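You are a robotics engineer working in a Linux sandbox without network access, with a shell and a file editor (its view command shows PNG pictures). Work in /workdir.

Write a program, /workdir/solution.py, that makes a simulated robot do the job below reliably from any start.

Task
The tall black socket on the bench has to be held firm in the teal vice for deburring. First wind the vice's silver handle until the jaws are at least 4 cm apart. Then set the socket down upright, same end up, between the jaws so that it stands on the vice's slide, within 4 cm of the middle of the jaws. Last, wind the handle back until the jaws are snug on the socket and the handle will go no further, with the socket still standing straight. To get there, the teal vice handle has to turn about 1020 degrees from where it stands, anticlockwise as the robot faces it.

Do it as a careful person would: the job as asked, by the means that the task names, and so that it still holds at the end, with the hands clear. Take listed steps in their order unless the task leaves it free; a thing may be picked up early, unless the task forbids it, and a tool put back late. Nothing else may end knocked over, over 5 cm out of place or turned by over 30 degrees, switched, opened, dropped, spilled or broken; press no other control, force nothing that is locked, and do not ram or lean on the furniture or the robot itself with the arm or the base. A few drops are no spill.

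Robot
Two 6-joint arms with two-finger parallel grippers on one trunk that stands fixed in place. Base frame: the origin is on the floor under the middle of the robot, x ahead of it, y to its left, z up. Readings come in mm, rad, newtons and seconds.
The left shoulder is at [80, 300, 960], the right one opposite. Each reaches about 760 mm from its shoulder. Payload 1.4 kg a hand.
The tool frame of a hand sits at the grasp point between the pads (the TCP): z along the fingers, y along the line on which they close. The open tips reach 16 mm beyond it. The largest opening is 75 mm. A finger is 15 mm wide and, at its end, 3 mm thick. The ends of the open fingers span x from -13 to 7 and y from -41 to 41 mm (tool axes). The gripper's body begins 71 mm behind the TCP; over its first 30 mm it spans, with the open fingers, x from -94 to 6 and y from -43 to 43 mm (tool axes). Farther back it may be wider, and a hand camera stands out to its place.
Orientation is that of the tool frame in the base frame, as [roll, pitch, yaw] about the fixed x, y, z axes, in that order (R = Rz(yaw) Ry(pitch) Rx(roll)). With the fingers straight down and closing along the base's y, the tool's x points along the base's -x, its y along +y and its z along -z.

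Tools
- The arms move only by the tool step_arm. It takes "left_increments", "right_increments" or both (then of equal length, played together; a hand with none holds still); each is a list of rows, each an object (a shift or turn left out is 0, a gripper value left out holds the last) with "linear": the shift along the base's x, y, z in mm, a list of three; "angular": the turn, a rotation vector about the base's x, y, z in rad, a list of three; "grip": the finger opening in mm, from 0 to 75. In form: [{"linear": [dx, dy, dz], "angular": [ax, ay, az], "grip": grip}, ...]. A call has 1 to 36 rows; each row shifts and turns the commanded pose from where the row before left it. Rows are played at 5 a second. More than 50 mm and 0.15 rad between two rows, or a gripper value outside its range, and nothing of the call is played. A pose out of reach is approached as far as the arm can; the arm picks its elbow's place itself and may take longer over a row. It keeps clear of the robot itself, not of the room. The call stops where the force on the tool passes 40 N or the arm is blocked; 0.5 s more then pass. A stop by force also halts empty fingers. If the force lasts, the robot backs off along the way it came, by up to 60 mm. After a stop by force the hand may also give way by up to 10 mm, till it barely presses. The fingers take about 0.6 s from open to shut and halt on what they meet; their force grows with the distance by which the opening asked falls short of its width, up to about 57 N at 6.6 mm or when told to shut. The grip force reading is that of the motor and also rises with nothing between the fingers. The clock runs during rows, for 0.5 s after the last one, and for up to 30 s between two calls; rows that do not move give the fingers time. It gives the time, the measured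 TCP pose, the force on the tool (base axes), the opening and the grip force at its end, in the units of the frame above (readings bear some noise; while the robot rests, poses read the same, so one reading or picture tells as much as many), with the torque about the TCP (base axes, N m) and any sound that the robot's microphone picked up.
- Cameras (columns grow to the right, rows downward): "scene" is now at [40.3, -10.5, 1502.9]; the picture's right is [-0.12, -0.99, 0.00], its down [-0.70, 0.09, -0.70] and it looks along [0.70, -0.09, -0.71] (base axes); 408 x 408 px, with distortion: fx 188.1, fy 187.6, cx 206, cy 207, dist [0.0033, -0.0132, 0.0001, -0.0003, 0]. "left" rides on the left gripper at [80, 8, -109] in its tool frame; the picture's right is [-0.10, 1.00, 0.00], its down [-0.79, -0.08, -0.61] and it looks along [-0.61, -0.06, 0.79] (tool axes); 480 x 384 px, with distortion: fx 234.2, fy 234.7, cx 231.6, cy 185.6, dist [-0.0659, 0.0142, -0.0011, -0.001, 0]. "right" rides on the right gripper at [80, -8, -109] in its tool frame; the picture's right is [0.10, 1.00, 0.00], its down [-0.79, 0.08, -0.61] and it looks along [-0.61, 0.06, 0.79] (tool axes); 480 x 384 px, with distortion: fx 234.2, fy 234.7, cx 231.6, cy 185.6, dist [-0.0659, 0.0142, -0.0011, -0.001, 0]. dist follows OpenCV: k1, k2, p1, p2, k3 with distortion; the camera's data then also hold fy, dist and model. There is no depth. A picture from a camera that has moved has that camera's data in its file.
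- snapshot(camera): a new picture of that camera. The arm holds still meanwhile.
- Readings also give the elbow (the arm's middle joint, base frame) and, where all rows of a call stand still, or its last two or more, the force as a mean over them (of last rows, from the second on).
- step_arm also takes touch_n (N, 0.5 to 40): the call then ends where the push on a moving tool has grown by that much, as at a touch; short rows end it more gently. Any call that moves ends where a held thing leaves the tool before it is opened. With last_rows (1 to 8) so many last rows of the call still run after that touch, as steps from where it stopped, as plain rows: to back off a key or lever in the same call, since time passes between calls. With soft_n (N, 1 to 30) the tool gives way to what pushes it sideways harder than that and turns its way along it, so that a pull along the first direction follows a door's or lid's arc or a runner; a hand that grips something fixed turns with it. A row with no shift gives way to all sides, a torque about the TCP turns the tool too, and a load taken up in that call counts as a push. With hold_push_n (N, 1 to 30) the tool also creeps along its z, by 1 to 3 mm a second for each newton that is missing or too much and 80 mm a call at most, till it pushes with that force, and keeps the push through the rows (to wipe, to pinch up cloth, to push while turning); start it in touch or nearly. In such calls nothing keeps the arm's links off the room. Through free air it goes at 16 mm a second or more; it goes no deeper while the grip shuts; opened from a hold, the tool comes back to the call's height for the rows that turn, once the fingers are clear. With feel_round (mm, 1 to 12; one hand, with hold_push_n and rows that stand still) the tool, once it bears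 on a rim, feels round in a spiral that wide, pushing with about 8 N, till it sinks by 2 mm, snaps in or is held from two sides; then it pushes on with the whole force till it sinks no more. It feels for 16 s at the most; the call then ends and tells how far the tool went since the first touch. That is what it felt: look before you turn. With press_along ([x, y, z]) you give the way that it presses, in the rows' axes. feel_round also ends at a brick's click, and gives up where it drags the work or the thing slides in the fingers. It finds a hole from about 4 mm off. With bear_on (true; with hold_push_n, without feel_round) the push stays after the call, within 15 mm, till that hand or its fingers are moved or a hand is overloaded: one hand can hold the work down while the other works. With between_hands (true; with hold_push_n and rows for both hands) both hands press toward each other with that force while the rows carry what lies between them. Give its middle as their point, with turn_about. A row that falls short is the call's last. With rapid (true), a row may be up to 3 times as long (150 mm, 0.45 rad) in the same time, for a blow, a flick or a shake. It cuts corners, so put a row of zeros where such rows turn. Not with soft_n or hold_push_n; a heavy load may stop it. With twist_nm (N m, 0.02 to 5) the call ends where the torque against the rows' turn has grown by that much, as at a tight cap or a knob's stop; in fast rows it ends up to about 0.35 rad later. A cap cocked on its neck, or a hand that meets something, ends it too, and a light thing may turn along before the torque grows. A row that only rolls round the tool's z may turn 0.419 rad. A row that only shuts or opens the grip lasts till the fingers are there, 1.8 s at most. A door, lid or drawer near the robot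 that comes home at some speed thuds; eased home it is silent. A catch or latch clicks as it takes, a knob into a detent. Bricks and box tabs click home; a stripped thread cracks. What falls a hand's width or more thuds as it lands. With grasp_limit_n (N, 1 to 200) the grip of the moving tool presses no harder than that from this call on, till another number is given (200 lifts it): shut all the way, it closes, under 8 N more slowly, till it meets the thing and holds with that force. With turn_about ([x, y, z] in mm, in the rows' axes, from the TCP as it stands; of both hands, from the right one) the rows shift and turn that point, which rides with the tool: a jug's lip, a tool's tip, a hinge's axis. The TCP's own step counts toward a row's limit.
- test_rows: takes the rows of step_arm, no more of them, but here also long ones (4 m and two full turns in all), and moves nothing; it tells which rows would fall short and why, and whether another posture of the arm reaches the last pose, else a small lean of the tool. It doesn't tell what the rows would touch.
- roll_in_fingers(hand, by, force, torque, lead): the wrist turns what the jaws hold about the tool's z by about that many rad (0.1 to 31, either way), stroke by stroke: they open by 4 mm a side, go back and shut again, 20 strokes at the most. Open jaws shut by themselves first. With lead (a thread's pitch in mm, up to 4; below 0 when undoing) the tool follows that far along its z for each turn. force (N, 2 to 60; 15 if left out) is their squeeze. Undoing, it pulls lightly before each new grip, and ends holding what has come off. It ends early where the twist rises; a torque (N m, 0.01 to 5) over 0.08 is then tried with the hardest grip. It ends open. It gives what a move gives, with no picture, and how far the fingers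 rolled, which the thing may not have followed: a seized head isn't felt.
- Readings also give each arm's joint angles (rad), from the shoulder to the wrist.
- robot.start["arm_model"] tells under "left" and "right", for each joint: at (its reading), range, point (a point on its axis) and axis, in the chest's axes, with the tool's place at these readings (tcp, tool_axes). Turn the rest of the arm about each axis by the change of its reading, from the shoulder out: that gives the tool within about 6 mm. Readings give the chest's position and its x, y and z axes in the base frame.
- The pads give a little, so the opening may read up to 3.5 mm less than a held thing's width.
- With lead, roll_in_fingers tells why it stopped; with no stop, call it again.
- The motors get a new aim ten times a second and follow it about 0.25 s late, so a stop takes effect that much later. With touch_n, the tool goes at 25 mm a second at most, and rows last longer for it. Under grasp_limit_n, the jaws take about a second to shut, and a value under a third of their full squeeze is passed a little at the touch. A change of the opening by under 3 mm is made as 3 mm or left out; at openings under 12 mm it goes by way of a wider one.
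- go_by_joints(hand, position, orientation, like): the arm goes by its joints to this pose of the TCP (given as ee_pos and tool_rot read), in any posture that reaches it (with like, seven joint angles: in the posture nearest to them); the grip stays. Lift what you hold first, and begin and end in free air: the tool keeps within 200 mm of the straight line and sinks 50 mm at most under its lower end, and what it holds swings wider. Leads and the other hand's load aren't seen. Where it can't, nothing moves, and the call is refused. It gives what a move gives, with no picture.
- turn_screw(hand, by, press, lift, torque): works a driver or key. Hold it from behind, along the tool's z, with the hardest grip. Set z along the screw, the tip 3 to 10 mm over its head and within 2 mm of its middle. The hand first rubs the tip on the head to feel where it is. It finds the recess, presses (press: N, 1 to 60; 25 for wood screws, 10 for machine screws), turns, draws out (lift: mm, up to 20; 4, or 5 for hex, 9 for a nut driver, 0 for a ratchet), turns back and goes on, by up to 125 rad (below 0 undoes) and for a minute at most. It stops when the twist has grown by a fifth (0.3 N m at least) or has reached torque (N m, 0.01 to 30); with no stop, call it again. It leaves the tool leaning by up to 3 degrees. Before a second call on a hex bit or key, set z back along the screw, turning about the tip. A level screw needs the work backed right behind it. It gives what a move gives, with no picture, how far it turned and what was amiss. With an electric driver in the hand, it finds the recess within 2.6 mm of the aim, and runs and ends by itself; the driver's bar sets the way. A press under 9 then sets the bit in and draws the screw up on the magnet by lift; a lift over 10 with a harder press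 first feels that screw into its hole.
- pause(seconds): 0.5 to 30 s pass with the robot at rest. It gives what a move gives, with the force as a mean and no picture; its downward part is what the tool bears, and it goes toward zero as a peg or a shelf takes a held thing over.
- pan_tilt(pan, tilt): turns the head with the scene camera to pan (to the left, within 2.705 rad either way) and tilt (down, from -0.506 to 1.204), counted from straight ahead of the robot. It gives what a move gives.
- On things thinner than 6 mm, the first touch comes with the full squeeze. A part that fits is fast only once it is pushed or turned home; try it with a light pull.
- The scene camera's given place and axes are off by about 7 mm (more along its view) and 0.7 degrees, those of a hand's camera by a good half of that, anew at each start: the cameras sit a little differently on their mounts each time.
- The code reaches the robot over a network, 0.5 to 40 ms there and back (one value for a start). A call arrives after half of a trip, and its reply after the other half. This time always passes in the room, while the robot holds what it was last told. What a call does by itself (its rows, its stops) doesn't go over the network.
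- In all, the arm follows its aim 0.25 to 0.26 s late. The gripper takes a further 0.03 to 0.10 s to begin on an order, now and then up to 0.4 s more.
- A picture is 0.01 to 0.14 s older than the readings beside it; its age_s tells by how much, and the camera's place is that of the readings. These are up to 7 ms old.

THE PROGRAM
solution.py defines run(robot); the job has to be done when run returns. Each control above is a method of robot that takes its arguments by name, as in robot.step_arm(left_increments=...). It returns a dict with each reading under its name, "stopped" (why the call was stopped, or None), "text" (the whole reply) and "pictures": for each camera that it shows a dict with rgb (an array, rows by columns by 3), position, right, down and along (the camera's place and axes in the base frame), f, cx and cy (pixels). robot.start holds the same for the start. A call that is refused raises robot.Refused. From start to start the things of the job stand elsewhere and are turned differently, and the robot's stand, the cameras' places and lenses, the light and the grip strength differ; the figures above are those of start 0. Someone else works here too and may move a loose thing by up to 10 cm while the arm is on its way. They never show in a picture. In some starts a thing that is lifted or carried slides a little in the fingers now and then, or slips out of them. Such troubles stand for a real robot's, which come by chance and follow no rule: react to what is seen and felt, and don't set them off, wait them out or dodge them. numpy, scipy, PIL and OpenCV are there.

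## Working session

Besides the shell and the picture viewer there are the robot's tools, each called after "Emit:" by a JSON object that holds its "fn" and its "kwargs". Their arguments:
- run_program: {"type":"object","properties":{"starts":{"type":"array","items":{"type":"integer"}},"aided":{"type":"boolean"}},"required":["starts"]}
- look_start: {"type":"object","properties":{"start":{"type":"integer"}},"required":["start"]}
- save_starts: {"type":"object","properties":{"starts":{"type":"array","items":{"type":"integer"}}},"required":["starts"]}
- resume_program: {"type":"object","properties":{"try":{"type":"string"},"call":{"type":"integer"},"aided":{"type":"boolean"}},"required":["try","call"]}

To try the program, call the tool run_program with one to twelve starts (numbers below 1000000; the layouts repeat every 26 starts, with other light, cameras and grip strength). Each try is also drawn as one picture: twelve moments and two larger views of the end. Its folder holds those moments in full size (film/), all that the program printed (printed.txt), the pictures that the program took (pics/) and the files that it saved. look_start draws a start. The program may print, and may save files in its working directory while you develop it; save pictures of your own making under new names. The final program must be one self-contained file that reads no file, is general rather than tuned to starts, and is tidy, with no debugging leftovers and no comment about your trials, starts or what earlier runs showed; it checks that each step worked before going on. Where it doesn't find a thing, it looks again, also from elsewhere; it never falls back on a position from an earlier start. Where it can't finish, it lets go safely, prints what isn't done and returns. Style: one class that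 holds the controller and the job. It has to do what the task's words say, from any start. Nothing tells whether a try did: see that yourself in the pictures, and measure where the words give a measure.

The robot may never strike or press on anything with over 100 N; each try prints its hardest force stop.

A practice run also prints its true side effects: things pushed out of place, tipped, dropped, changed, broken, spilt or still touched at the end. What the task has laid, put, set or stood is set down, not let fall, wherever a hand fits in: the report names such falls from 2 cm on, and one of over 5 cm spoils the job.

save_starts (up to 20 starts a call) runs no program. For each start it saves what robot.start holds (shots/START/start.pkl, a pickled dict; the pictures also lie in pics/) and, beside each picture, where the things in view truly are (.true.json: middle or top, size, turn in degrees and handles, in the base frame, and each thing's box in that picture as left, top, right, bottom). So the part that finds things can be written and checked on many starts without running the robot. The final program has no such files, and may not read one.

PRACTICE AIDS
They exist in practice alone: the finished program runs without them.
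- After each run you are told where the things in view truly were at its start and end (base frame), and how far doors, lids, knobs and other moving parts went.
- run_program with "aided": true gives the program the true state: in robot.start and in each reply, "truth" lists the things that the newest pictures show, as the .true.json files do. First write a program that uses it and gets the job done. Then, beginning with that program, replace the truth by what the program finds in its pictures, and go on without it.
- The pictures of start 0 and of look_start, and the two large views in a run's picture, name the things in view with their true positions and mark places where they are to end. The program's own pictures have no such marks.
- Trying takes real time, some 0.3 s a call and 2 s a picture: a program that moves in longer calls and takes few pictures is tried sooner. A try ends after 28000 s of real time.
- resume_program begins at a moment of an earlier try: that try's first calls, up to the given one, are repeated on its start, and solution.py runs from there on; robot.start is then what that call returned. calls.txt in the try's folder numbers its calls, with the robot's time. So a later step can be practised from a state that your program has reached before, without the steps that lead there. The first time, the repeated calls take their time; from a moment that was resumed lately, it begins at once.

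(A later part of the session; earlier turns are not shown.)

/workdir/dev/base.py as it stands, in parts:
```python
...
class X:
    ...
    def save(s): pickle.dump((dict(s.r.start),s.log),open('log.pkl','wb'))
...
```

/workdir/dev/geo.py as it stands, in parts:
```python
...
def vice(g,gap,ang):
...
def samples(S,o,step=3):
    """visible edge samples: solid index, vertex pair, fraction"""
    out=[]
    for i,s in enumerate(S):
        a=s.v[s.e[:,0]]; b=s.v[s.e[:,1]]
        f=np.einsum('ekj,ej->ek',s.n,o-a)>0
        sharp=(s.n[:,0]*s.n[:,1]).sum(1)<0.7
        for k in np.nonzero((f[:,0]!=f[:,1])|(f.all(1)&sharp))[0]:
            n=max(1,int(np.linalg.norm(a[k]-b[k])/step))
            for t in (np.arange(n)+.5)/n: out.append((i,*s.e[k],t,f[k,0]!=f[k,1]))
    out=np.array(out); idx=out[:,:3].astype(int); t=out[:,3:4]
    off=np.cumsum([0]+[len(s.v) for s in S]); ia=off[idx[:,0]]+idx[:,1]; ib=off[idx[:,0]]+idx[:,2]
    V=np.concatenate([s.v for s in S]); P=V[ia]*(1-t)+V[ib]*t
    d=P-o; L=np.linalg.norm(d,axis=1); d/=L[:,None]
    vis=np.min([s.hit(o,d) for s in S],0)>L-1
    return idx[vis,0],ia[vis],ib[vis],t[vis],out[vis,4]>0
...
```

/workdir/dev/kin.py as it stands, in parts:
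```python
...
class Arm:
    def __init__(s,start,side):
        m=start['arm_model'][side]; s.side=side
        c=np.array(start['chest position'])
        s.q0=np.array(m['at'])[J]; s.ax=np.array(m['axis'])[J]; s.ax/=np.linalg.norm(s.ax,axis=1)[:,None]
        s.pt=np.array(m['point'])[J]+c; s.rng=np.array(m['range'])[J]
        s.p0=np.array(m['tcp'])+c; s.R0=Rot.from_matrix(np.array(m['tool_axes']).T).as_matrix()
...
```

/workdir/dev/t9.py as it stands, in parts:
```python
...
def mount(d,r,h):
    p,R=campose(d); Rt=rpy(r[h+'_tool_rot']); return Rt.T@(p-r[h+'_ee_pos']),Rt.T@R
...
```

```bash
cd /workdir && python3 -c "
import pickle,numpy as np
np.set_printoptions(precision=2,suppress=True)
P,E=pickle.load(open('dev/finger.pkl','rb')); print(P); print(E[0::2].mean(0),E[1::2].mean(0))
st=pickle.load(open('shots/0/start.pkl','rb')); print({k:(v if k!='rgb' else v.shape) for k,v in st['pictures']['scene'].items()})
"
mkdir -p src && cat > src/a_head.py <<'E'
"""Clamp the tall black socket in the teal bench vice.

The vice is found with the head camera. From then on every approach is corrected from a
hand camera's picture, into which a solid model of the vice or of the socket is fitted.

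Lengths are in mm and poses are 4 x 4 matrices. The vice frame has its origin on the bench
under the middle of the fixed jaw's face, x pointing away from the handle and z up.
"""
from itertools import product
from types import SimpleNamespace as Record

import cv2
import numpy as np
from scipy.optimize import least_squares
from scipy.spatial import ConvexHull
from scipy.spatial.transform import Rotation

X, Y, Z = np.eye(3)
DEG = np.pi / 180
SIDES = {"left": 1, "right": -1}

# The vice and the socket.
JAW_TOP, JAW_HALF_WIDTH, SLIDE_TOP = 164.5, 60.0, 97.0
SCREW_HEIGHT, BAR_X = 75.0, -86.5
GAP_PER_RAD = 6.0 / (2 * np.pi)
OPENING_TURN, LEAST_GAP = 1020 * DEG, 40.0
SOCKET_RADIUS, SOCKET_LENGTH, SOCKET_WEIGHT = 17.4, 75.0, 3.0

# The arms: the six joints that move, their lag from friction (rad) and their give (rad per N m).
JOINTS = [0, 1, 3, 4, 5, 6]
FRICTION = np.array([1.5, 13.5, 9.0, 10.0, 8.0, 4.5]) / 1000
GIVE = np.array([0.0135, 0.0135, 0.013, 0.095, 0.095, 0.095])
LEAST_ELBOW = 0.5
ROLL_AXIS = np.array([-44.0, 0.0, 0.0])

# A finger as its camera sees it, in the tool frame, with y counted from the pad.
FINGER = np.array([(7, 21.7, -44), (7, 17.5, -34), (7, 13.3, -24), (7, 8.85, -14), (7, 6.05, -4),
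                   (7, 4.5, 6), (7, 2.5, 16), (7, 0, 16), (-4, 0, 17.2), (-15, 0, 4.8),
                   (-30, 0, -18), (-45, 0, -41), (-60, 0, -51)]) + (0.0, -0.3, 0.0)
E
cat > src/b_geometry.py <<'E'


# ---------------------------------------------------------------- geometry

def turn(vector):
    return cv2.Rodrigues(np.asarray(vector, float))[0]


def turn_between(first, second):
    """The rotation vector that takes the orientation of one pose to that of another."""
    return Rotation.from_matrix(second[:3, :3] @ first[:3, :3].T).as_rotvec()


def make_pose(position, axes):
    pose = np.eye(4)
    pose[:3, :3], pose[:3, 3] = axes, position
    return pose


def shifted(pose, shift, rotation=(0, 0, 0)):
    return make_pose(pose[:3, 3] + shift, turn(rotation) @ pose[:3, :3])


def apply(pose, points):
    return np.asarray(points, float) @ pose[:3, :3].T + pose[:3, 3]


def unit(vectors):
    return vectors / (np.linalg.norm(vectors, axis=-1, keepdims=True) + 1e-12)


def hand_axes(heading, pitch, roll=0.0):
    """Tool axes for fingers that point along a heading, pitched down, with the camera below."""
    return turn(Z * heading) @ turn(Y * pitch) @ turn(X * roll) @ np.array([-Z, Y, X]).T


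def solid(kind, corners, moves=False):
    """A convex solid: its bounding planes, its edges and the normals beside each edge."""
    corners = np.array(corners, float)
    hull = ConvexHull(corners)
    planes = hull.equations
    edges = np.array([(*np.delete(hull.simplices[face], k), face, other)
                      for face, others in enumerate(hull.neighbors) for k, other in enumerate(others)
                      if other > face and planes[face, :3] @ planes[other, :3] < 0.9999])
    distinct = np.unique(planes.round(3), axis=0, return_index=True)[1]
    return Record(kind=kind, moves=moves, corners=corners, planes=planes[distinct],
                  edges=corners[edges[:, :2]], normals=planes[edges[:, 2:], :3])


def prism(profile, half_width):
    return np.array([(x, y, z) for x, z in profile for y in (-half_width, half_width)])


def block(x0, x1, half_width, z0, z1):
    return prism(product((x0, x1), (z0, z1)), half_width)


def rod(start, end, radius, across, sides=16):
    angles = np.arange(sides) * 2 * np.pi / sides
    other = np.cross(unit(np.subtract(end, start)), across)
    ring = radius * (np.outer(np.cos(angles), across) + np.outer(np.sin(angles), other))
    return np.vstack([ring + start, ring + end])


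def bar_direction(angle):
    """Along the handle's bar; the angle grows clockwise, from 0 with the bar upright."""
    return turn(X * angle) @ -Z


def vice_solids(gap, angle=None, bench_edge=None):
    """The vice, with the handle's bar and the bench where these are known."""
    hub = Z * SCREW_HEIGHT
    moving = [("teal", prism([(-63, 48), (-63, 109.6), (-33.4, JAW_TOP), (-11.2, JAW_TOP), (-11.2, 48)], 40)),
              ("steel", block(-11.2, -3, JAW_HALF_WIDTH, 135, JAW_TOP)),
              ("handle", rod(hub - 98 * X, hub - 63 * X, 14, Z))]
    if angle is not None:
        half = 69 * bar_direction(angle)
        moving.append(("handle", rod(hub + BAR_X * X - half, hub + BAR_X * X + half, 6, X, 8)))
    fixed = [("dark", block(-11.2 - gap, 12, 21, 47.3, SLIDE_TOP - 0.5)),
             ("steel", block(1.2, 7.6, JAW_HALF_WIDTH, 135, JAW_TOP)),
             ("teal", prism([(7.6, 44), (7.6, JAW_TOP), (35, JAW_TOP), (57.7, 126), (57.7, 44)], 44.8)),
             ("teal", block(9, 113.5, 44.8, 44, 126)),
             ("teal", block(57.7, 128.5, 44.8, 99, 126)),
             ("teal", block(-8.4, 122, 39, 24.5, 38)),
             ("teal", rod((39.2, 0, 0), (39.2, 0, 18), 74.5, X))]
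    if bench_edge is not None:
        fixed.append(("bench", block(bench_edge, 600, 1000, -400, -0.5)))
    return ([solid(kind, corners - gap * X, True) for kind, corners in moving]
            + [solid(kind, corners) for kind, corners in fixed])


def ray_depths(solids, eye, rays):
    """For each solid and each ray, how many of the ray's lengths it takes to meet the solid."""
    depths = []
    for body in solids:
        slope = rays @ body.planes[:, :3].T + 1e-12
        meet = -(body.planes[:, :3] @ eye + body.planes[:, 3]) / slope
        enter = np.where(slope < 0, meet, -np.inf).max(-1)
        leave = np.where(slope > 0, meet, np.inf).min(-1)
        depths.append(np.where((enter < leave) & (enter > 0), enter, np.inf))
    return np.array(depths)


def clearance(solids, points):
    return min((points @ body.planes[:, :3].T + body.planes[:, 3]).max(-1).min() for body in solids)


def socket_outline(middles, axes, eye, shift=0.0):
    """Points round the outline of sockets as seen from the eye: two flanks, two ends, 8 points each."""
    middles, axes = middles[..., None, :], axes[..., None, :]
    height = ((eye - middles) * axes).sum(-1, keepdims=True)
    level = eye - middles - height * axes
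    toward, aside = unit(level), unit(np.cross(axes, level))
    graze = np.arccos(np.clip(SOCKET_RADIUS / np.linalg.norm(level, axis=-1, keepdims=True), 0, 1))
    steps = np.linspace(-0.85, 0.85, 8)[:, None] + shift
    half = SOCKET_LENGTH / 2
    pieces = []
    for sign in (1, -1):
        arc = np.where(sign * height > half, np.pi + steps * (np.pi - graze), -steps * graze) * sign
        for angle, along in ((sign * graze, sign * steps * half), (arc, sign * half)):
            pieces.append(middles + along * axes + SOCKET_RADIUS * (np.cos(angle) * toward + np.sin(angle) * aside))
    return np.concatenate(pieces, axis=-2)
E
cat > src/c_vision.py <<'E'


# ---------------------------------------------------------------- pictures

def make_view(picture):
    """An undistorted picture with its colour cues, its camera's pose as read, and where it is blind."""
    focal, centre = np.array([picture["f"], picture["fy"]]), np.array([picture["cx"], picture["cy"]])
    matrix = np.vstack([np.c_[np.diag(focal), centre], Z])
    rgb = cv2.undistort(picture["rgb"], matrix, np.array(picture["dist"], float)).astype(np.float32)
    rgb = cv2.GaussianBlur(rgb, (0, 0), 0.6)
    soft = cv2.GaussianBlur(rgb, (0, 0), 0.8) + 12
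    axes = Rotation.from_matrix(np.array([picture["right"], picture["down"], picture["along"]]).T).as_matrix()
    return Record(rgb=rgb, light=np.log(rgb.mean(2) + 8), focal=focal, centre=centre,
                  teal=np.log((0.7 * soft[..., 1] + 0.3 * soft[..., 2]) / soft[..., 0]),
                  pose=make_pose(picture["position"], axes),
                  blind=np.pad(np.zeros(np.subtract(rgb.shape[:2], 8), np.uint8), 4, constant_values=1))


def project(view, camera, points):
    local = (points - camera[:3, 3]) @ camera[:3, :3]
    return local[..., :2] / np.maximum(local[..., 2:], 1) * view.focal + view.centre


def pixel_rays(view, camera, pixels):
    return np.c_[(pixels - view.centre) / view.focal, np.ones(len(pixels))] @ camera[:3, :3].T


def sample(image, pixels):
    """The image's values at the nearest pixels."""
    column, row = np.moveaxis(np.clip(pixels + 0.5, 0, np.subtract(image.shape[1::-1], 1)).astype(int), -1, 0)
    return image[row, column]


def normals_of(pixels, ahead):
    return unit(ahead - pixels)[..., ::-1] * (1, -1)


def find_edges(view, pixels, normals, reach, rise=None, cue=None):
    """How far along its normal each pixel's edge lies, and how clear that edge is (0 to 1).

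    Where rise is not 0, only an edge at which the cue changes that way counts.
    """
    steps = np.arange(-reach - 2, reach + 2.01, 0.25)
    lines = (pixels[:, None] + steps[:, None] * normals[:, None]).astype(np.float32)
    colours = cv2.remap(view.rgb, lines, None, cv2.INTER_LINEAR, borderMode=cv2.BORDER_REPLICATE)
    contrast = np.linalg.norm(colours[:, 11:-5] - colours[:, 5:-11], axis=2)
    steps = steps[8:-8]
    merit = np.sqrt(contrast) * np.exp(-(steps / reach) ** 2 / 2)
    if cue is not None:
        values = cv2.remap(cue, lines, None, cv2.INTER_LINEAR, borderMode=cv2.BORDER_REPLICATE)
        agrees = np.clip((values[:, 16:] - values[:, :-16]) * rise[:, None] / 0.2, 0.02, 1)
        merit *= np.where(rise[:, None] != 0, agrees, 1)
    contrast *= np.abs(steps - steps[merit.argmax(1), None]) < 1.6
    crest = np.maximum(contrast - 0.7 * contrast.max(1, keepdims=True), 0) + 1e-9
    return (crest * steps).sum(1) / crest.sum(1), np.clip(merit.max(1) / 4, 0, 1)


def fit_edges(place, targets, normals, weights, values, spread, reach):
    """The values for which place(values) lies on the edges found; spread holds them near zero."""
    def misses(scaled):
        return np.r_[((place(scaled * spread) - targets) * normals).sum(1) * weights, scaled * 0.7]

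    result = least_squares(misses, values / spread, loss="soft_l1" if reach > 5 else "cauchy", f_scale=reach / 4)
    return result.x * spread, np.abs(((place(result.x * spread) - targets) * normals).sum(1))


def finger_outline(opening, side):
    return (FINGER + Y * opening / 2) * (1, side, 1)


def fit_mount(view, mount, opening):
    """The camera's true pose in the tool frame, from the fingers' outline, and the share that fits."""
    fingers = [finger_outline(opening, side) for side in (1, -1)]
    starts, runs = np.vstack([f[:-1] for f in fingers]), np.vstack([np.diff(f, axis=0) for f in fingers])
    points = np.vstack([starts + runs * part for part in (0.17, 0.5, 0.83)])
    normals = normals_of(project(view, mount, points), project(view, mount, points + np.tile(runs, (3, 1)) / 100))
    shifts = np.array(list(product(range(-10, 11), range(-10, 11), range(-18, 19, 3)))) @ mount[:3, :3].T
    pixels = project(view, mount, points - shifts[:, None])
    contrast = np.abs(sample(view.light, pixels + 1.5 * normals) - sample(view.light, pixels - 1.5 * normals))
    shift = shifts[np.minimum(contrast, 0.3).sum(1).argmax()]

    def place(values):
        return project(view, mount, points - values)

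    for reach in (4, 3, 2):
        offsets, weights = find_edges(view, place(shift), normals, reach)
        shift, misses = fit_edges(place, place(shift) + offsets[:, None] * normals, normals, weights,
                                  shift, np.full(3, 10.0), reach)
    return shifted(mount, shift), np.mean((misses < 0.7) & (weights > 0.4))


def blind_to(view, camera, points):
    """Marks the part of the picture that is taken up by the convex body with these points."""
    hull = cv2.convexHull(project(view, camera, points).round().astype(np.int32))
    cv2.fillConvexPoly(view.blind, hull, 1)
    cv2.polylines(view.blind, [hull], True, 1, 6)


def blind_to_gripper(view, mount, opening):
    for side in (1, -1):
        finger = finger_outline(opening, side)
        base = np.array([(7, opening / 2 + 29, -60), (-60, opening / 2 + 29, -70)]) * (1, side, 1)
        blind_to(view, mount, finger[3:11])
        blind_to(view, mount, np.vstack([finger[:4], finger[10:], base]))
    view.blind[int(project(view, mount, np.array([-45.0, 0.0, -48.0]))[1]) - 4:] = 1


def kinds_at(view, camera, solids, pixels):
    depths = ray_depths(solids, camera[:3, 3], pixel_rays(view, camera, pixels))
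    return np.where(np.isfinite(depths.min(0)), np.array([body.kind for body in solids])[depths.argmin(0)], "")


def vice_edges(view, camera, solids):
    """Points on the vice's edges that this camera can see, with the way that teal changes across them."""
    eye, parts = camera[:3, 3], []
    for number, body in enumerate(solids):
        if body.kind in ("handle", "bench"):
            continue
        facing = np.einsum("ekj,ej->ek", body.normals, eye - body.edges[:, 0]) > 0
        sharp = (body.normals[:, 0] * body.normals[:, 1]).sum(1) < 0.7
        for start, end in body.edges[(facing[:, 0] != facing[:, 1]) | (facing.all(1) & sharp)]:
            count = int(min(np.linalg.norm(np.subtract(*project(view, camera, np.array([start, end])))) / 3, 50)) + 1
            points = start + np.outer((np.arange(count) + 0.5) / count, end - start)
            parts.append(np.c_[points, points + unit(end - start), np.full(count, number)])
    points, ahead, numbers = np.split(np.vstack(parts), [3, 6], axis=1)
    numbers = numbers[:, 0].astype(int)
    pixels = project(view, camera, points)
    normals = normals_of(pixels, project(view, camera, ahead))
    before, beyond = (kinds_at(view, camera, solids, pixels + side * normals) for side in (-1.5, 1.5))
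    seen = ((ray_depths(solids, eye, points - eye).min(0) > 0.995) & ((points - eye) @ camera[:3, 2] > 20)
            & (sample(view.blind, pixels) == 0) & ((before != beyond) | (numbers == 0))
            & (before != "handle") & (beyond != "handle"))
    return Record(points=points[seen], pixels=pixels[seen], normals=normals[seen],
                  rise=((beyond == "teal") * 1.0 - (before == "teal"))[seen],
                  moves=np.array([body.moves for body in solids])[numbers[seen]],
                  trust=np.array([1.0 if body.kind == "teal" else 0.5 for body in solids])[numbers[seen]])


def teal_map(view):
    """From -1 where the picture is surely not teal to 1 where it is; 0 where it is blind."""
    cast = np.clip(np.median(view.teal[view.light > np.median(view.light)]), -0.1, 0.1)
    return (np.clip((view.teal - cast / 2 - 0.17) / 0.08, -1, 1) * (view.blind == 0)).astype(np.float32)


def match_teal(view, camera, solids, reach, step):
    """The turn, scale and shift in the picture that lay the vice's teal parts best on its teal pixels."""
    teal = teal_map(view)[::step, ::step]
    grid = np.indices(teal.shape)[::-1].reshape(2, -1).T * step
    drawn = (kinds_at(view, camera, solids, grid) == "teal").reshape(teal.shape).astype(np.float32)
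    if not drawn.any():
        return np.eye(2, 3)
    pattern = 2 * drawn - cv2.dilate(drawn, np.ones((9, 9)))
    middle, matches = tuple(np.argwhere(drawn).mean(0)[::-1]), []
    for degrees, scale in product((0, -3, 3, -6, 6), (1, 0.94, 1.06, 0.88, 1.13)):
        warp = cv2.getRotationMatrix2D(middle, degrees, scale)
        fits = cv2.matchTemplate(np.pad(teal, reach // step), cv2.warpAffine(pattern, warp, teal.shape[::-1]),
                                 cv2.TM_CCORR)
        _, best, _, corner = cv2.minMaxLoc(fits)
        warp[:, 2] = (warp[:, 2] + corner - reach // step) * step
        matches.append((best / scale, warp))
    return max(matches, key=lambda match: match[0])[1]


def fit_vice(view, camera, gap, shapes, spread, search=0, step=2):
    """Fits the camera's pose in the vice frame and the jaws' gap, starting from these.

    shapes(gap) gives the solids; spread is how far position, orientation and gap may be off;
    search is how many pixels round the expected place the vice is looked for first.
    """
    def place(values):
        return project(view, shifted(camera, values[:3], values[3:6]),
                       edges.points - np.outer(edges.moves, X) * (values[6] - fitted[6]))

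    fitted, share = np.zeros(7), 0.0
    for reach in ((0,) if search else ()) + (7, 5, 3, 2, 2):
        edges = vice_edges(view, shifted(camera, fitted[:3], fitted[3:6]), shapes(gap + fitted[6]))
        if len(edges.points) < 20:
            return Record(camera=camera, gap=gap, share=0.0, count=0)
        if reach:
            reach = reach * step / 2 + (step < 2)
            offsets, weights = find_edges(view, edges.pixels, edges.normals, reach, edges.rise, view.teal)
        else:
            warp = match_teal(view, camera, shapes(gap), search, step)
            offsets = ((edges.pixels @ warp[:, :2].T + warp[:, 2] - edges.pixels) * edges.normals).sum(1)
            weights, reach = np.full(len(offsets), 0.1), 20
        fitted, misses = fit_edges(place, edges.pixels + offsets[:, None] * edges.normals, edges.normals,
                                   weights * edges.trust, fitted, np.asarray(spread, float), reach)
        share = np.average((misses < 1) & (weights > 0.3), weights=edges.trust)
    return Record(camera=shifted(camera, fitted[:3], fitted[3:6]), gap=gap + fitted[6], share=share,
                  count=len(edges.points))


def fit_bar(view, camera, gap, angles):
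    """Which of these angles the handle's bar has, and how clearly it shows (0 to 1)."""
    spots = np.r_[np.arange(-60, -17, 3), np.arange(18, 61, 3)][:, None]
    along = np.array([bar_direction(angle) for angle in angles])[:, None]
    points = (BAR_X - gap) * X + SCREW_HEIGHT * Z + spots * along
    aside = unit(np.cross(along, points - camera[:3, 3]))
    pixels = project(view, camera, points + np.array([-7.5, -2.5, 0, 2.5, 7.5])[:, None, None, None] * aside)
    colours = np.log(sample(view.rgb, pixels) + 12)
    contrast = np.minimum(*(np.linalg.norm(colours[1:4] - colours[side], axis=-1).mean(0) for side in (0, 4)))
    seen = sample(view.blind, pixels).max(0) == 0
    merit = (np.minimum(contrast, 0.6) / 0.6 * seen).sum(1) / np.maximum(seen.sum(1), 12)
    best = merit.argmax()
    crest = np.maximum(merit - 0.8 * merit[best], 1e-9) * (np.abs(angles - angles[best]) < 12 * DEG)
    return np.average(angles, weights=crest), merit[best]


def socket_edges(view, camera, middles, axes, solids=()):
    """The outline's pixels, their outward normals and which of them nothing hides."""
    eye = camera[:3, 3]
    points = socket_outline(middles, axes, eye)
    pixels = project(view, camera, points)
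    normals = normals_of(pixels, project(view, camera, socket_outline(middles, axes, eye, 0.01)))
    normals *= np.sign(((pixels - pixels.mean(-2, keepdims=True)) * normals).sum(-1, keepdims=True))
    seen = sample(view.blind, pixels) == 0
    if solids:
        seen &= ray_depths(solids, eye, points - eye).min(0) > 1
    return pixels, normals, seen


def search_socket(view, camera, middles, axes, solids=(), least_seen=16):
    """Which of these poses shows a dark socket against its surroundings best, and how well (up to 1)."""
    axes = np.broadcast_to(axes, middles.shape)
    depth = (middles - camera[:3, 3]) @ camera[:3, 2]
    core = project(view, camera, middles[:, None] + axes[:, None] * np.array([-30, 0, 20, 34])[:, None])
    dark = sample(view.light - cv2.blur(view.light, (71, 71)), core) < -0.15
    likely = np.flatnonzero((depth > 60) & (dark & (sample(view.blind, core) == 0)).any(1))
    if not len(likely):
        return middles[0], axes[0], 0.0
    merits = []
    for some in np.array_split(likely, len(likely) // 2000 + 1):
        pixels, normals, seen = socket_edges(view, camera, middles[some], axes[some], solids)
        normals *= np.maximum(2.5 * view.focal[0] / depth[some], 1.3)[:, None, None]
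        inner, outer = sample(view.light, pixels - normals), sample(view.light, pixels + normals)
        body = np.sort(np.where(seen, inner, np.inf), axis=1)[np.arange(len(some)), seen.sum(1) // 3]
        marks = np.clip((outer - inner) / 0.35, -1, 1) - np.clip(inner - body[:, None] - 0.35, 0, 0.5)
        merits.append((marks * seen).sum(1) / np.maximum(seen.sum(1), least_seen))
    merits = np.concatenate(merits)
    best = likely[merits.argmax()]
    return middles[best], axes[best], merits.max()


def fit_socket(view, camera, middle, axis, spread, solids=()):
    """Refines the socket's middle and axis; spread is how far each may be off."""
    def pose(values):
        return middle + values[:3], turn(values[3:]) @ axis

    def place(values):
        return project(view, camera, socket_outline(*pose(values), camera[:3, 3]))[seen]

    fitted, share = np.zeros(6), 0.0
    size = SOCKET_RADIUS * view.focal[0] / np.linalg.norm(middle - camera[:3, 3])
    for reach in np.clip(size * np.array([0.25, 0.15, 0.1, 0.05]), 1.5, 7).round():
        pixels, normals, seen = socket_edges(view, camera, *pose(fitted), solids)
        if seen.sum() < 5:
            return Record(middle=middle, axis=axis, share=0.0)
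        pixels, normals = pixels[seen], normals[seen]
        offsets, weights = find_edges(view, pixels, normals, reach, np.ones(len(pixels)), view.light)
        fitted, misses = fit_edges(place, pixels + offsets[:, None] * normals, normals, 2 * weights,
                                   fitted, np.asarray(spread, float), reach * 2)
        share = np.mean((misses < 1) & (weights > 0.3))
    return Record(middle=pose(fitted)[0], axis=pose(fitted)[1], share=share)
E
cat > dev/lib.py <<'E'
import sys,pickle,json,glob,time
from PIL import Image,ImageDraw
exec(''.join(open(f'/workdir/src/{n}.py').read() for n in('a_head','b_geometry','c_vision')))
np.set_printoptions(precision=2,suppress=True,linewidth=170)
def rpy(a): return Rotation.from_euler('xyz',a).as_matrix()
def toolpose(r,h): return make_pose(r[h+'_ee_pos'],rpy(r[h+'_tool_rot']))
def draw(v,pts=(),s=1,box=None,flip=True,text=''):
    a=(255*(v.rgb/255)**.65); a[v.blind>0]*=[.7,.7,1]; im=Image.fromarray(a.astype(np.uint8)); box=box or (0,0,*im.size)
    im=im.crop(box); im=im.resize((im.size[0]*s,im.size[1]*s),Image.BICUBIC); D=ImageDraw.Draw(im)
    for P,c in pts:
        for p in P: x,y=(p-box[:2]+.5)*s; D.rectangle((x-.5,y-.5,x+.5,y+.5),fill=c)
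    if flip: im=im.rotate(180)
    ImageDraw.Draw(im).text((3,3),text,fill='yellow'); return im
def sheet(ims,cols,name='m1.png'):
    w=max(i.size[0] for i in ims); h=max(i.size[1] for i in ims)
    W=Image.new('RGB',(w*cols,h*((len(ims)+cols-1)//cols)))
    for i,im in enumerate(ims): W.paste(im,((i%cols)*w,(i//cols)*h))
    W.save(name)
def thing(r,n):
    t=[t for t in r.get('truth',[]) if t['name']==n]; return t[0] if t else None
E
cat > dev/v1.py <<'E'
from lib import *
S=[];t=time.time(); Eo=pickle.load(open('dev/finger.pkl','rb'))[1]
for s in range(26):
    st=pickle.load(open(f'shots/{s}/start.pkl','rb'))
    for h in SIDES:
        v=make_view(st['pictures'][h]); nom=np.linalg.inv(toolpose(st,h))@v.pose
        m,q=fit_mount(v,nom,st[h+'_grip_width']); S.append(np.r_[m[:3,3]-nom[:3,3],q,nom[:3,3]])
S=np.array(S); print(time.time()-t); print(S[0::2].mean(0),S[1::2].mean(0),S.std(0)); print(np.sort(S[:,3])); print(np.abs(S[:,:3]-Eo[:,:3]).max(0))
E
python3 dev/v1.py
```

```text
[  2.53   4.5    6.08   8.92  13.45  17.63  21.92   2.49   4.45   6.
   8.77  13.16  17.29  21.51  16.    17.18   4.84 -17.95 -40.97 -51.1
  -0.31]
[ 0.3  -0.61  2.47 -0.   -0.    0.  ] [ 1.17 -0.07  2.48 -0.   -0.   -0.  ]
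{'position': array([  40.3,  -10.5, 1502.9]), 'right': array([-0.12, -0.99,  0.  ]), 'down': array([-0.7 ,  0.09, -0.7 ]), 'along': array([ 0.7 , -0.09, -0.71]), 'f': 188.1, 'cx': 206.0, 'cy': 207.0, 'fy': 187.6, 'dist': array([ 0.  , -0.01,  0.  , -0.  ,  0.  ]), 'model': 'radial', 'age_s': 0.028, 'rgb': (408, 408, 3)}
2.062063217163086
[  -0.27   -0.56    2.92    0.8    79.96    7.84 -109.6 ] [   0.92   -0.17    1.36    0.85   79.97   -7.9  -108.43] [3.21 2.66 4.25 0.06 0.5  7.87 0.82]
[0.6  0.69 0.71 0.71 0.74 0.74 0.75 0.76 0.79 0.79 0.79 0.81 0.81 0.81 0.81 0.81 0.82 0.82 0.82 0.82 0.83 0.83 0.83 0.83 0.83 0.83 0.83 0.85 0.85 0.85 0.86 0.86 0.86
 0.86 0.86 0.88 0.88 0.88 0.88 0.88 0.88 0.88 0.88 0.88 0.89 0.89 0.89 0.89 0.89 0.89 0.9  0.92]
[6.25 2.72 7.63]
```

```bash
cd /workdir && ls -la . src dev runs && cat src/a_head.py src/b_geometry.py
```

```text
.:
total 5192
drwxr-xr-x  8 agent agent    4096 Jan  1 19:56 .
drwxr-xr-x 22 root  root     4096 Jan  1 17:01 ..
drwxr-xr-x  2 agent agent    4096 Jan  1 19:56 dev
-rw-r--r--  1 agent agent 2417698 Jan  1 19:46 m1.png
-rw-r--r--  1 agent agent 2852073 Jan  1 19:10 m2.png
drwxr-xr-x  2 agent agent    4096 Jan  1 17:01 pics
drwxr-xr-x 19 agent agent    4096 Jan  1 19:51 runs
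drwxr-xr-x 28 agent agent    4096 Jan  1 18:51 shots
-rw-r--r--  1 agent agent    6487 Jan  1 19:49 solution.py
drwxr-xr-x  2 agent agent    4096 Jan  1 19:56 src
drwxr-xr-x  3 agent agent    4096 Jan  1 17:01 start0

dev:
total 160
drwxr-xr-x 2 agent agent 4096 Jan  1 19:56 .
drwxr-xr-x 8 agent agent 4096 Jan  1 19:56 ..
-rw-r--r-- 1 agent agent 2644 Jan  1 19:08 base.py
-rw-r--r-- 1 agent agent 1415 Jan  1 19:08 e1.py
-rw-r--r-- 1 agent agent 1416 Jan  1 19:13 e2.py
-rw-r--r-- 1 agent agent 4382 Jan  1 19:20 e3.py
-rw-r--r-- 1 agent agent 2010 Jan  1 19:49 e4.py
-rw-r--r-- 1 agent agent 2849 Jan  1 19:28 finger.pkl
-rw-r--r-- 1 agent agent 5820 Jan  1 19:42 fit.py
-rw-r--r-- 1 agent agent  560 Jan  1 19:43 g.pkl
-rw-r--r-- 1 agent agent 5662 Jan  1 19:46 g2.pkl
-rw-r--r-- 1 agent agent 4164 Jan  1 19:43 geo.py
-rw-r--r-- 1 agent agent 1833 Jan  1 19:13 kin.py
-rw-r--r-- 1 agent agent 1168 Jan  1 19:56 lib.py
-rw-r--r-- 1 agent agent 3859 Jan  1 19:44 model2.py
-rw-r--r-- 1 agent agent 4510 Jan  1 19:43 poses.pkl
-rw-r--r-- 1 agent agent 1075 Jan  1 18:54 t1.py
-rw-r--r-- 1 agent agent  387 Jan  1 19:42 t10.py
-rw-r--r-- 1 agent agent 1409 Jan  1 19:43 t11.py
-rw-r--r-- 1 agent agent 1845 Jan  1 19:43 t12.py
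-rw-r--r-- 1 agent agent  439 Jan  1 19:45 t13.py
-rw-r--r-- 1 agent agent 2700 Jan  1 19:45 t14.py
-rw-r--r-- 1 agent agent  996 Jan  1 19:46 t15.py
-rw-r--r-- 1 agent agent  914 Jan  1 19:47 t16.py
-rw-r--r-- 1 agent agent 1187 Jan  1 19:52 t17.py
-rw-r--r-- 1 agent agent  626 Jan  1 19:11 t2.py
-rw-r--r-- 1 agent agent 1981 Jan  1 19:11 t3.py
-rw-r--r-- 1 agent agent  390 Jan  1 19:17 t4.py
-rw-r--r-- 1 agent agent  435 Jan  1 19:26 t5.py
-rw-r--r-- 1 agent agent  617 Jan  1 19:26 t6.py
-rw-r--r-- 1 agent agent  586 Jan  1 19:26 t7.py
-rw-r--r-- 1 agent agent 1731 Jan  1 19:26 t8.py
-rw-r--r-- 1 agent agent 3947 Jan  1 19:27 t9.py
-rw-r--r-- 1 agent agent 1793 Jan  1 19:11 util.py
-rw-r--r-- 1 agent agent  506 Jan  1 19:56 v1.py

runs:
total 76
drwxr-xr-x 19 agent agent 4096 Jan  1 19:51 .
drwxr-xr-x  8 agent agent 4096 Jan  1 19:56 ..
drwxr-xr-x  3 agent agent 4096 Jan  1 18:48 002_start1
drwxr-xr-x  4 agent agent 4096 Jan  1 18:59 004_start2
drwxr-xr-x  4 agent agent 4096 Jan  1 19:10 005_start2
drwxr-xr-x  4 agent agent 4096 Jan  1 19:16 006_start2
drwxr-xr-x  4 agent agent 4096 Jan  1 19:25 007_start2
drwxr-xr-x  4 agent agent 4096 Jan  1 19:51 008_start0
drwxr-xr-x  4 agent agent 4096 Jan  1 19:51 008_start1
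drwxr-xr-x  4 agent agent 4096 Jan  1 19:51 008_start10
drwxr-xr-x  4 agent agent 4096 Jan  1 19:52 008_start11
drwxr-xr-x  4 agent agent 4096 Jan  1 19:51 008_start12
drwxr-xr-x  4 agent agent 4096 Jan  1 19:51 008_start3
drwxr-xr-x  4 agent agent 4096 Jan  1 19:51 008_start4
drwxr-xr-x  4 agent agent 4096 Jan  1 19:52 008_start5
drwxr-xr-x  4 agent agent 4096 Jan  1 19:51 008_start6
drwxr-xr-x  4 agent agent 4096 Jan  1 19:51 008_start7
drwxr-xr-x  4 agent agent 4096 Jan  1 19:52 008_start8
drwxr-xr-x  4 agent agent 4096 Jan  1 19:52 008_start9

src:
total 36
drwxr-xr-x 2 agent agent  4096 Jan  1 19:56 .
drwxr-xr-x 8 agent agent  4096 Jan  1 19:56 ..
-rw-r--r-- 1 agent agent  1627 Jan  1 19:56 a_head.py
-rw-r--r-- 1 agent agent  5334 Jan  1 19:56 b_geometry.py
-rw-r--r-- 1 agent agent 14646 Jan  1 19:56 c_vision.py
"""Clamp the tall black socket in the teal bench vice.

The vice is found with the head camera. From then on every approach is corrected from a
hand camera's picture, into which a solid model of the vice or of the socket is fitted.

Lengths are in mm and poses are 4 x 4 matrices. The vice frame has its origin on the bench
under the middle of the fixed jaw's face, x pointing away from the handle and z up.
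"""
from itertools import product
from types import SimpleNamespace as Record

import cv2
import numpy as np
from scipy.optimize import least_squares
from scipy.spatial import ConvexHull
from scipy.spatial.transform import Rotation

X, Y, Z = np.eye(3)
DEG = np.pi / 180
SIDES = {"left": 1, "right": -1}

# The vice and the socket.
JAW_TOP, JAW_HALF_WIDTH, SLIDE_TOP = 164.5, 60.0, 97.0
SCREW_HEIGHT, BAR_X = 75.0, -86.5
GAP_PER_RAD = 6.0 / (2 * np.pi)
OPENING_TURN, LEAST_GAP = 1020 * DEG, 40.0
SOCKET_RADIUS, SOCKET_LENGTH, SOCKET_WEIGHT = 17.4, 75.0, 3.0

# The arms: the six joints that move, their lag from friction (rad) and their give (rad per N m).
JOINTS = [0, 1, 3, 4, 5, 6]
FRICTION = np.array([1.5, 13.5, 9.0, 10.0, 8.0, 4.5]) / 1000
GIVE = np.array([0.0135, 0.0135, 0.013, 0.095, 0.095, 0.095])
LEAST_ELBOW = 0.5
ROLL_AXIS = np.array([-44.0, 0.0, 0.0])

# A finger as its camera sees it, in the tool frame, with y counted from the pad.
FINGER = np.array([(7, 21.7, -44), (7, 17.5, -34), (7, 13.3, -24), (7, 8.85, -14), (7, 6.05, -4),
                   (7, 4.5, 6), (7, 2.5, 16), (7, 0, 16), (-4, 0, 17.2), (-15, 0, 4.8),
                   (-30, 0, -18), (-45, 0, -41), (-60, 0, -51)]) + (0.0, -0.3, 0.0)


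# ---------------------------------------------------------------- geometry

def turn(vector):
    return cv2.Rodrigues(np.asarray(vector, float))[0]


def turn_between(first, second):
    """The rotation vector that takes the orientation of one pose to that of another."""
    return Rotation.from_matrix(second[:3, :3] @ first[:3, :3].T).as_rotvec()


def make_pose(position, axes):
    pose = np.eye(4)
    pose[:3, :3], pose[:3, 3] = axes, position
    return pose


def shifted(pose, shift, rotation=(0, 0, 0)):
    return make_pose(pose[:3, 3] + shift, turn(rotation) @ pose[:3, :3])


def apply(pose, points):
    return np.asarray(points, float) @ pose[:3, :3].T + pose[:3, 3]


def unit(vectors):
    return vectors / (np.linalg.norm(vectors, axis=-1, keepdims=True) + 1e-12)


def hand_axes(heading, pitch, roll=0.0):
    """Tool axes for fingers that point along a heading, pitched down, with the camera below."""
    return turn(Z * heading) @ turn(Y * pitch) @ turn(X * roll) @ np.array([-Z, Y, X]).T


def solid(kind, corners, moves=False):
    """A convex solid: its bounding planes, its edges and the normals beside each edge."""
    corners = np.array(corners, float)
    hull = ConvexHull(corners)
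    planes = hull.equations
    edges = np.array([(*np.delete(hull.simplices[face], k), face, other)
                      for face, others in enumerate(hull.neighbors) for k, other in enumerate(others)
                      if other > face and planes[face, :3] @ planes[other, :3] < 0.9999])
    distinct = np.unique(planes.round(3), axis=0, return_index=True)[1]
    return Record(kind=kind, moves=moves, corners=corners, planes=planes[distinct],
                  edges=corners[edges[:, :2]], normals=planes[edges[:, 2:], :3])


def prism(profile, half_width):
    return np.array([(x, y, z) for x, z in profile for y in (-half_width, half_width)])


def block(x0, x1, half_width, z0, z1):
    return prism(product((x0, x1), (z0, z1)), half_width)


def rod(start, end, radius, across, sides=16):
    angles = np.arange(sides) * 2 * np.pi / sides
    other = np.cross(unit(np.subtract(end, start)), across)
    ring = radius * (np.outer(np.cos(angles), across) + np.outer(np.sin(angles), other))
    return np.vstack([ring + start, ring + end])


def bar_direction(angle):
    """Along the handle's bar; the angle grows clockwise, from 0 with the bar upright."""
    return turn(X * angle) @ -Z


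def vice_solids(gap, angle=None, bench_edge=None):
    """The vice, with the handle's bar and the bench where these are known."""
    hub = Z * SCREW_HEIGHT
    moving = [("teal", prism([(-63, 48), (-63, 109.6), (-33.4, JAW_TOP), (-11.2, JAW_TOP), (-11.2, 48)], 40)),
              ("steel", block(-11.2, -3, JAW_HALF_WIDTH, 135, JAW_TOP)),
              ("handle", rod(hub - 98 * X, hub - 63 * X, 14, Z))]
    if angle is not None:
        half = 69 * bar_direction(angle)
        moving.append(("handle", rod(hub + BAR_X * X - half, hub + BAR_X * X + half, 6, X, 8)))
    fixed = [("dark", block(-11.2 - gap, 12, 21, 47.3, SLIDE_TOP - 0.5)),
             ("steel", block(1.2, 7.6, JAW_HALF_WIDTH, 135, JAW_TOP)),
             ("teal", prism([(7.6, 44), (7.6, JAW_TOP), (35, JAW_TOP), (57.7, 126), (57.7, 44)], 44.8)),
             ("teal", block(9, 113.5, 44.8, 44, 126)),
             ("teal", block(57.7, 128.5, 44.8, 99, 126)),
             ("teal", block(-8.4, 122, 39, 24.5, 38)),
             ("teal", rod((39.2, 0, 0), (39.2, 0, 18), 74.5, X))]
    if bench_edge is not None:
        fixed.append(("bench", block(bench_edge, 600, 1000, -400, -0.5)))
    return ([solid(kind, corners - gap * X, True) for kind, corners in moving]
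            + [solid(kind, corners) for kind, corners in fixed])


def ray_depths(solids, eye, rays):
    """For each solid and each ray, how many of the ray's lengths it takes to meet the solid."""
    depths = []
    for body in solids:
        slope = rays @ body.planes[:, :3].T + 1e-12
        meet = -(body.planes[:, :3] @ eye + body.planes[:, 3]) / slope
        enter = np.where(slope < 0, meet, -np.inf).max(-1)
        leave = np.where(slope > 0, meet, np.inf).min(-1)
        depths.append(np.where((enter < leave) & (enter > 0), enter, np.inf))
    return np.array(depths)


def clearance(solids, points):
    return min((points @ body.planes[:, :3].T + body.planes[:, 3]).max(-1).min() for body in solids)


def socket_outline(middles, axes, eye, shift=0.0):
    """Points round the outline of sockets as seen from the eye: two flanks, two ends, 8 points each."""
    middles, axes = middles[..., None, :], axes[..., None, :]
    height = ((eye - middles) * axes).sum(-1, keepdims=True)
    level = eye - middles - height * axes
    toward, aside = unit(level), unit(np.cross(axes, level))
    graze = np.arccos(np.clip(SOCKET_RADIUS / np.linalg.norm(level, axis=-1, keepdims=True), 0, 1))
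    steps = np.linspace(-0.85, 0.85, 8)[:, None] + shift
    half = SOCKET_LENGTH / 2
    pieces = []
    for sign in (1, -1):
        arc = np.where(sign * height > half, np.pi + steps * (np.pi - graze), -steps * graze) * sign
        for angle, along in ((sign * graze, sign * steps * half), (arc, sign * half)):
            pieces.append(middles + along * axes + SOCKET_RADIUS * (np.cos(angle) * toward + np.sin(angle) * aside))
    return np.concatenate(pieces, axis=-2)
```

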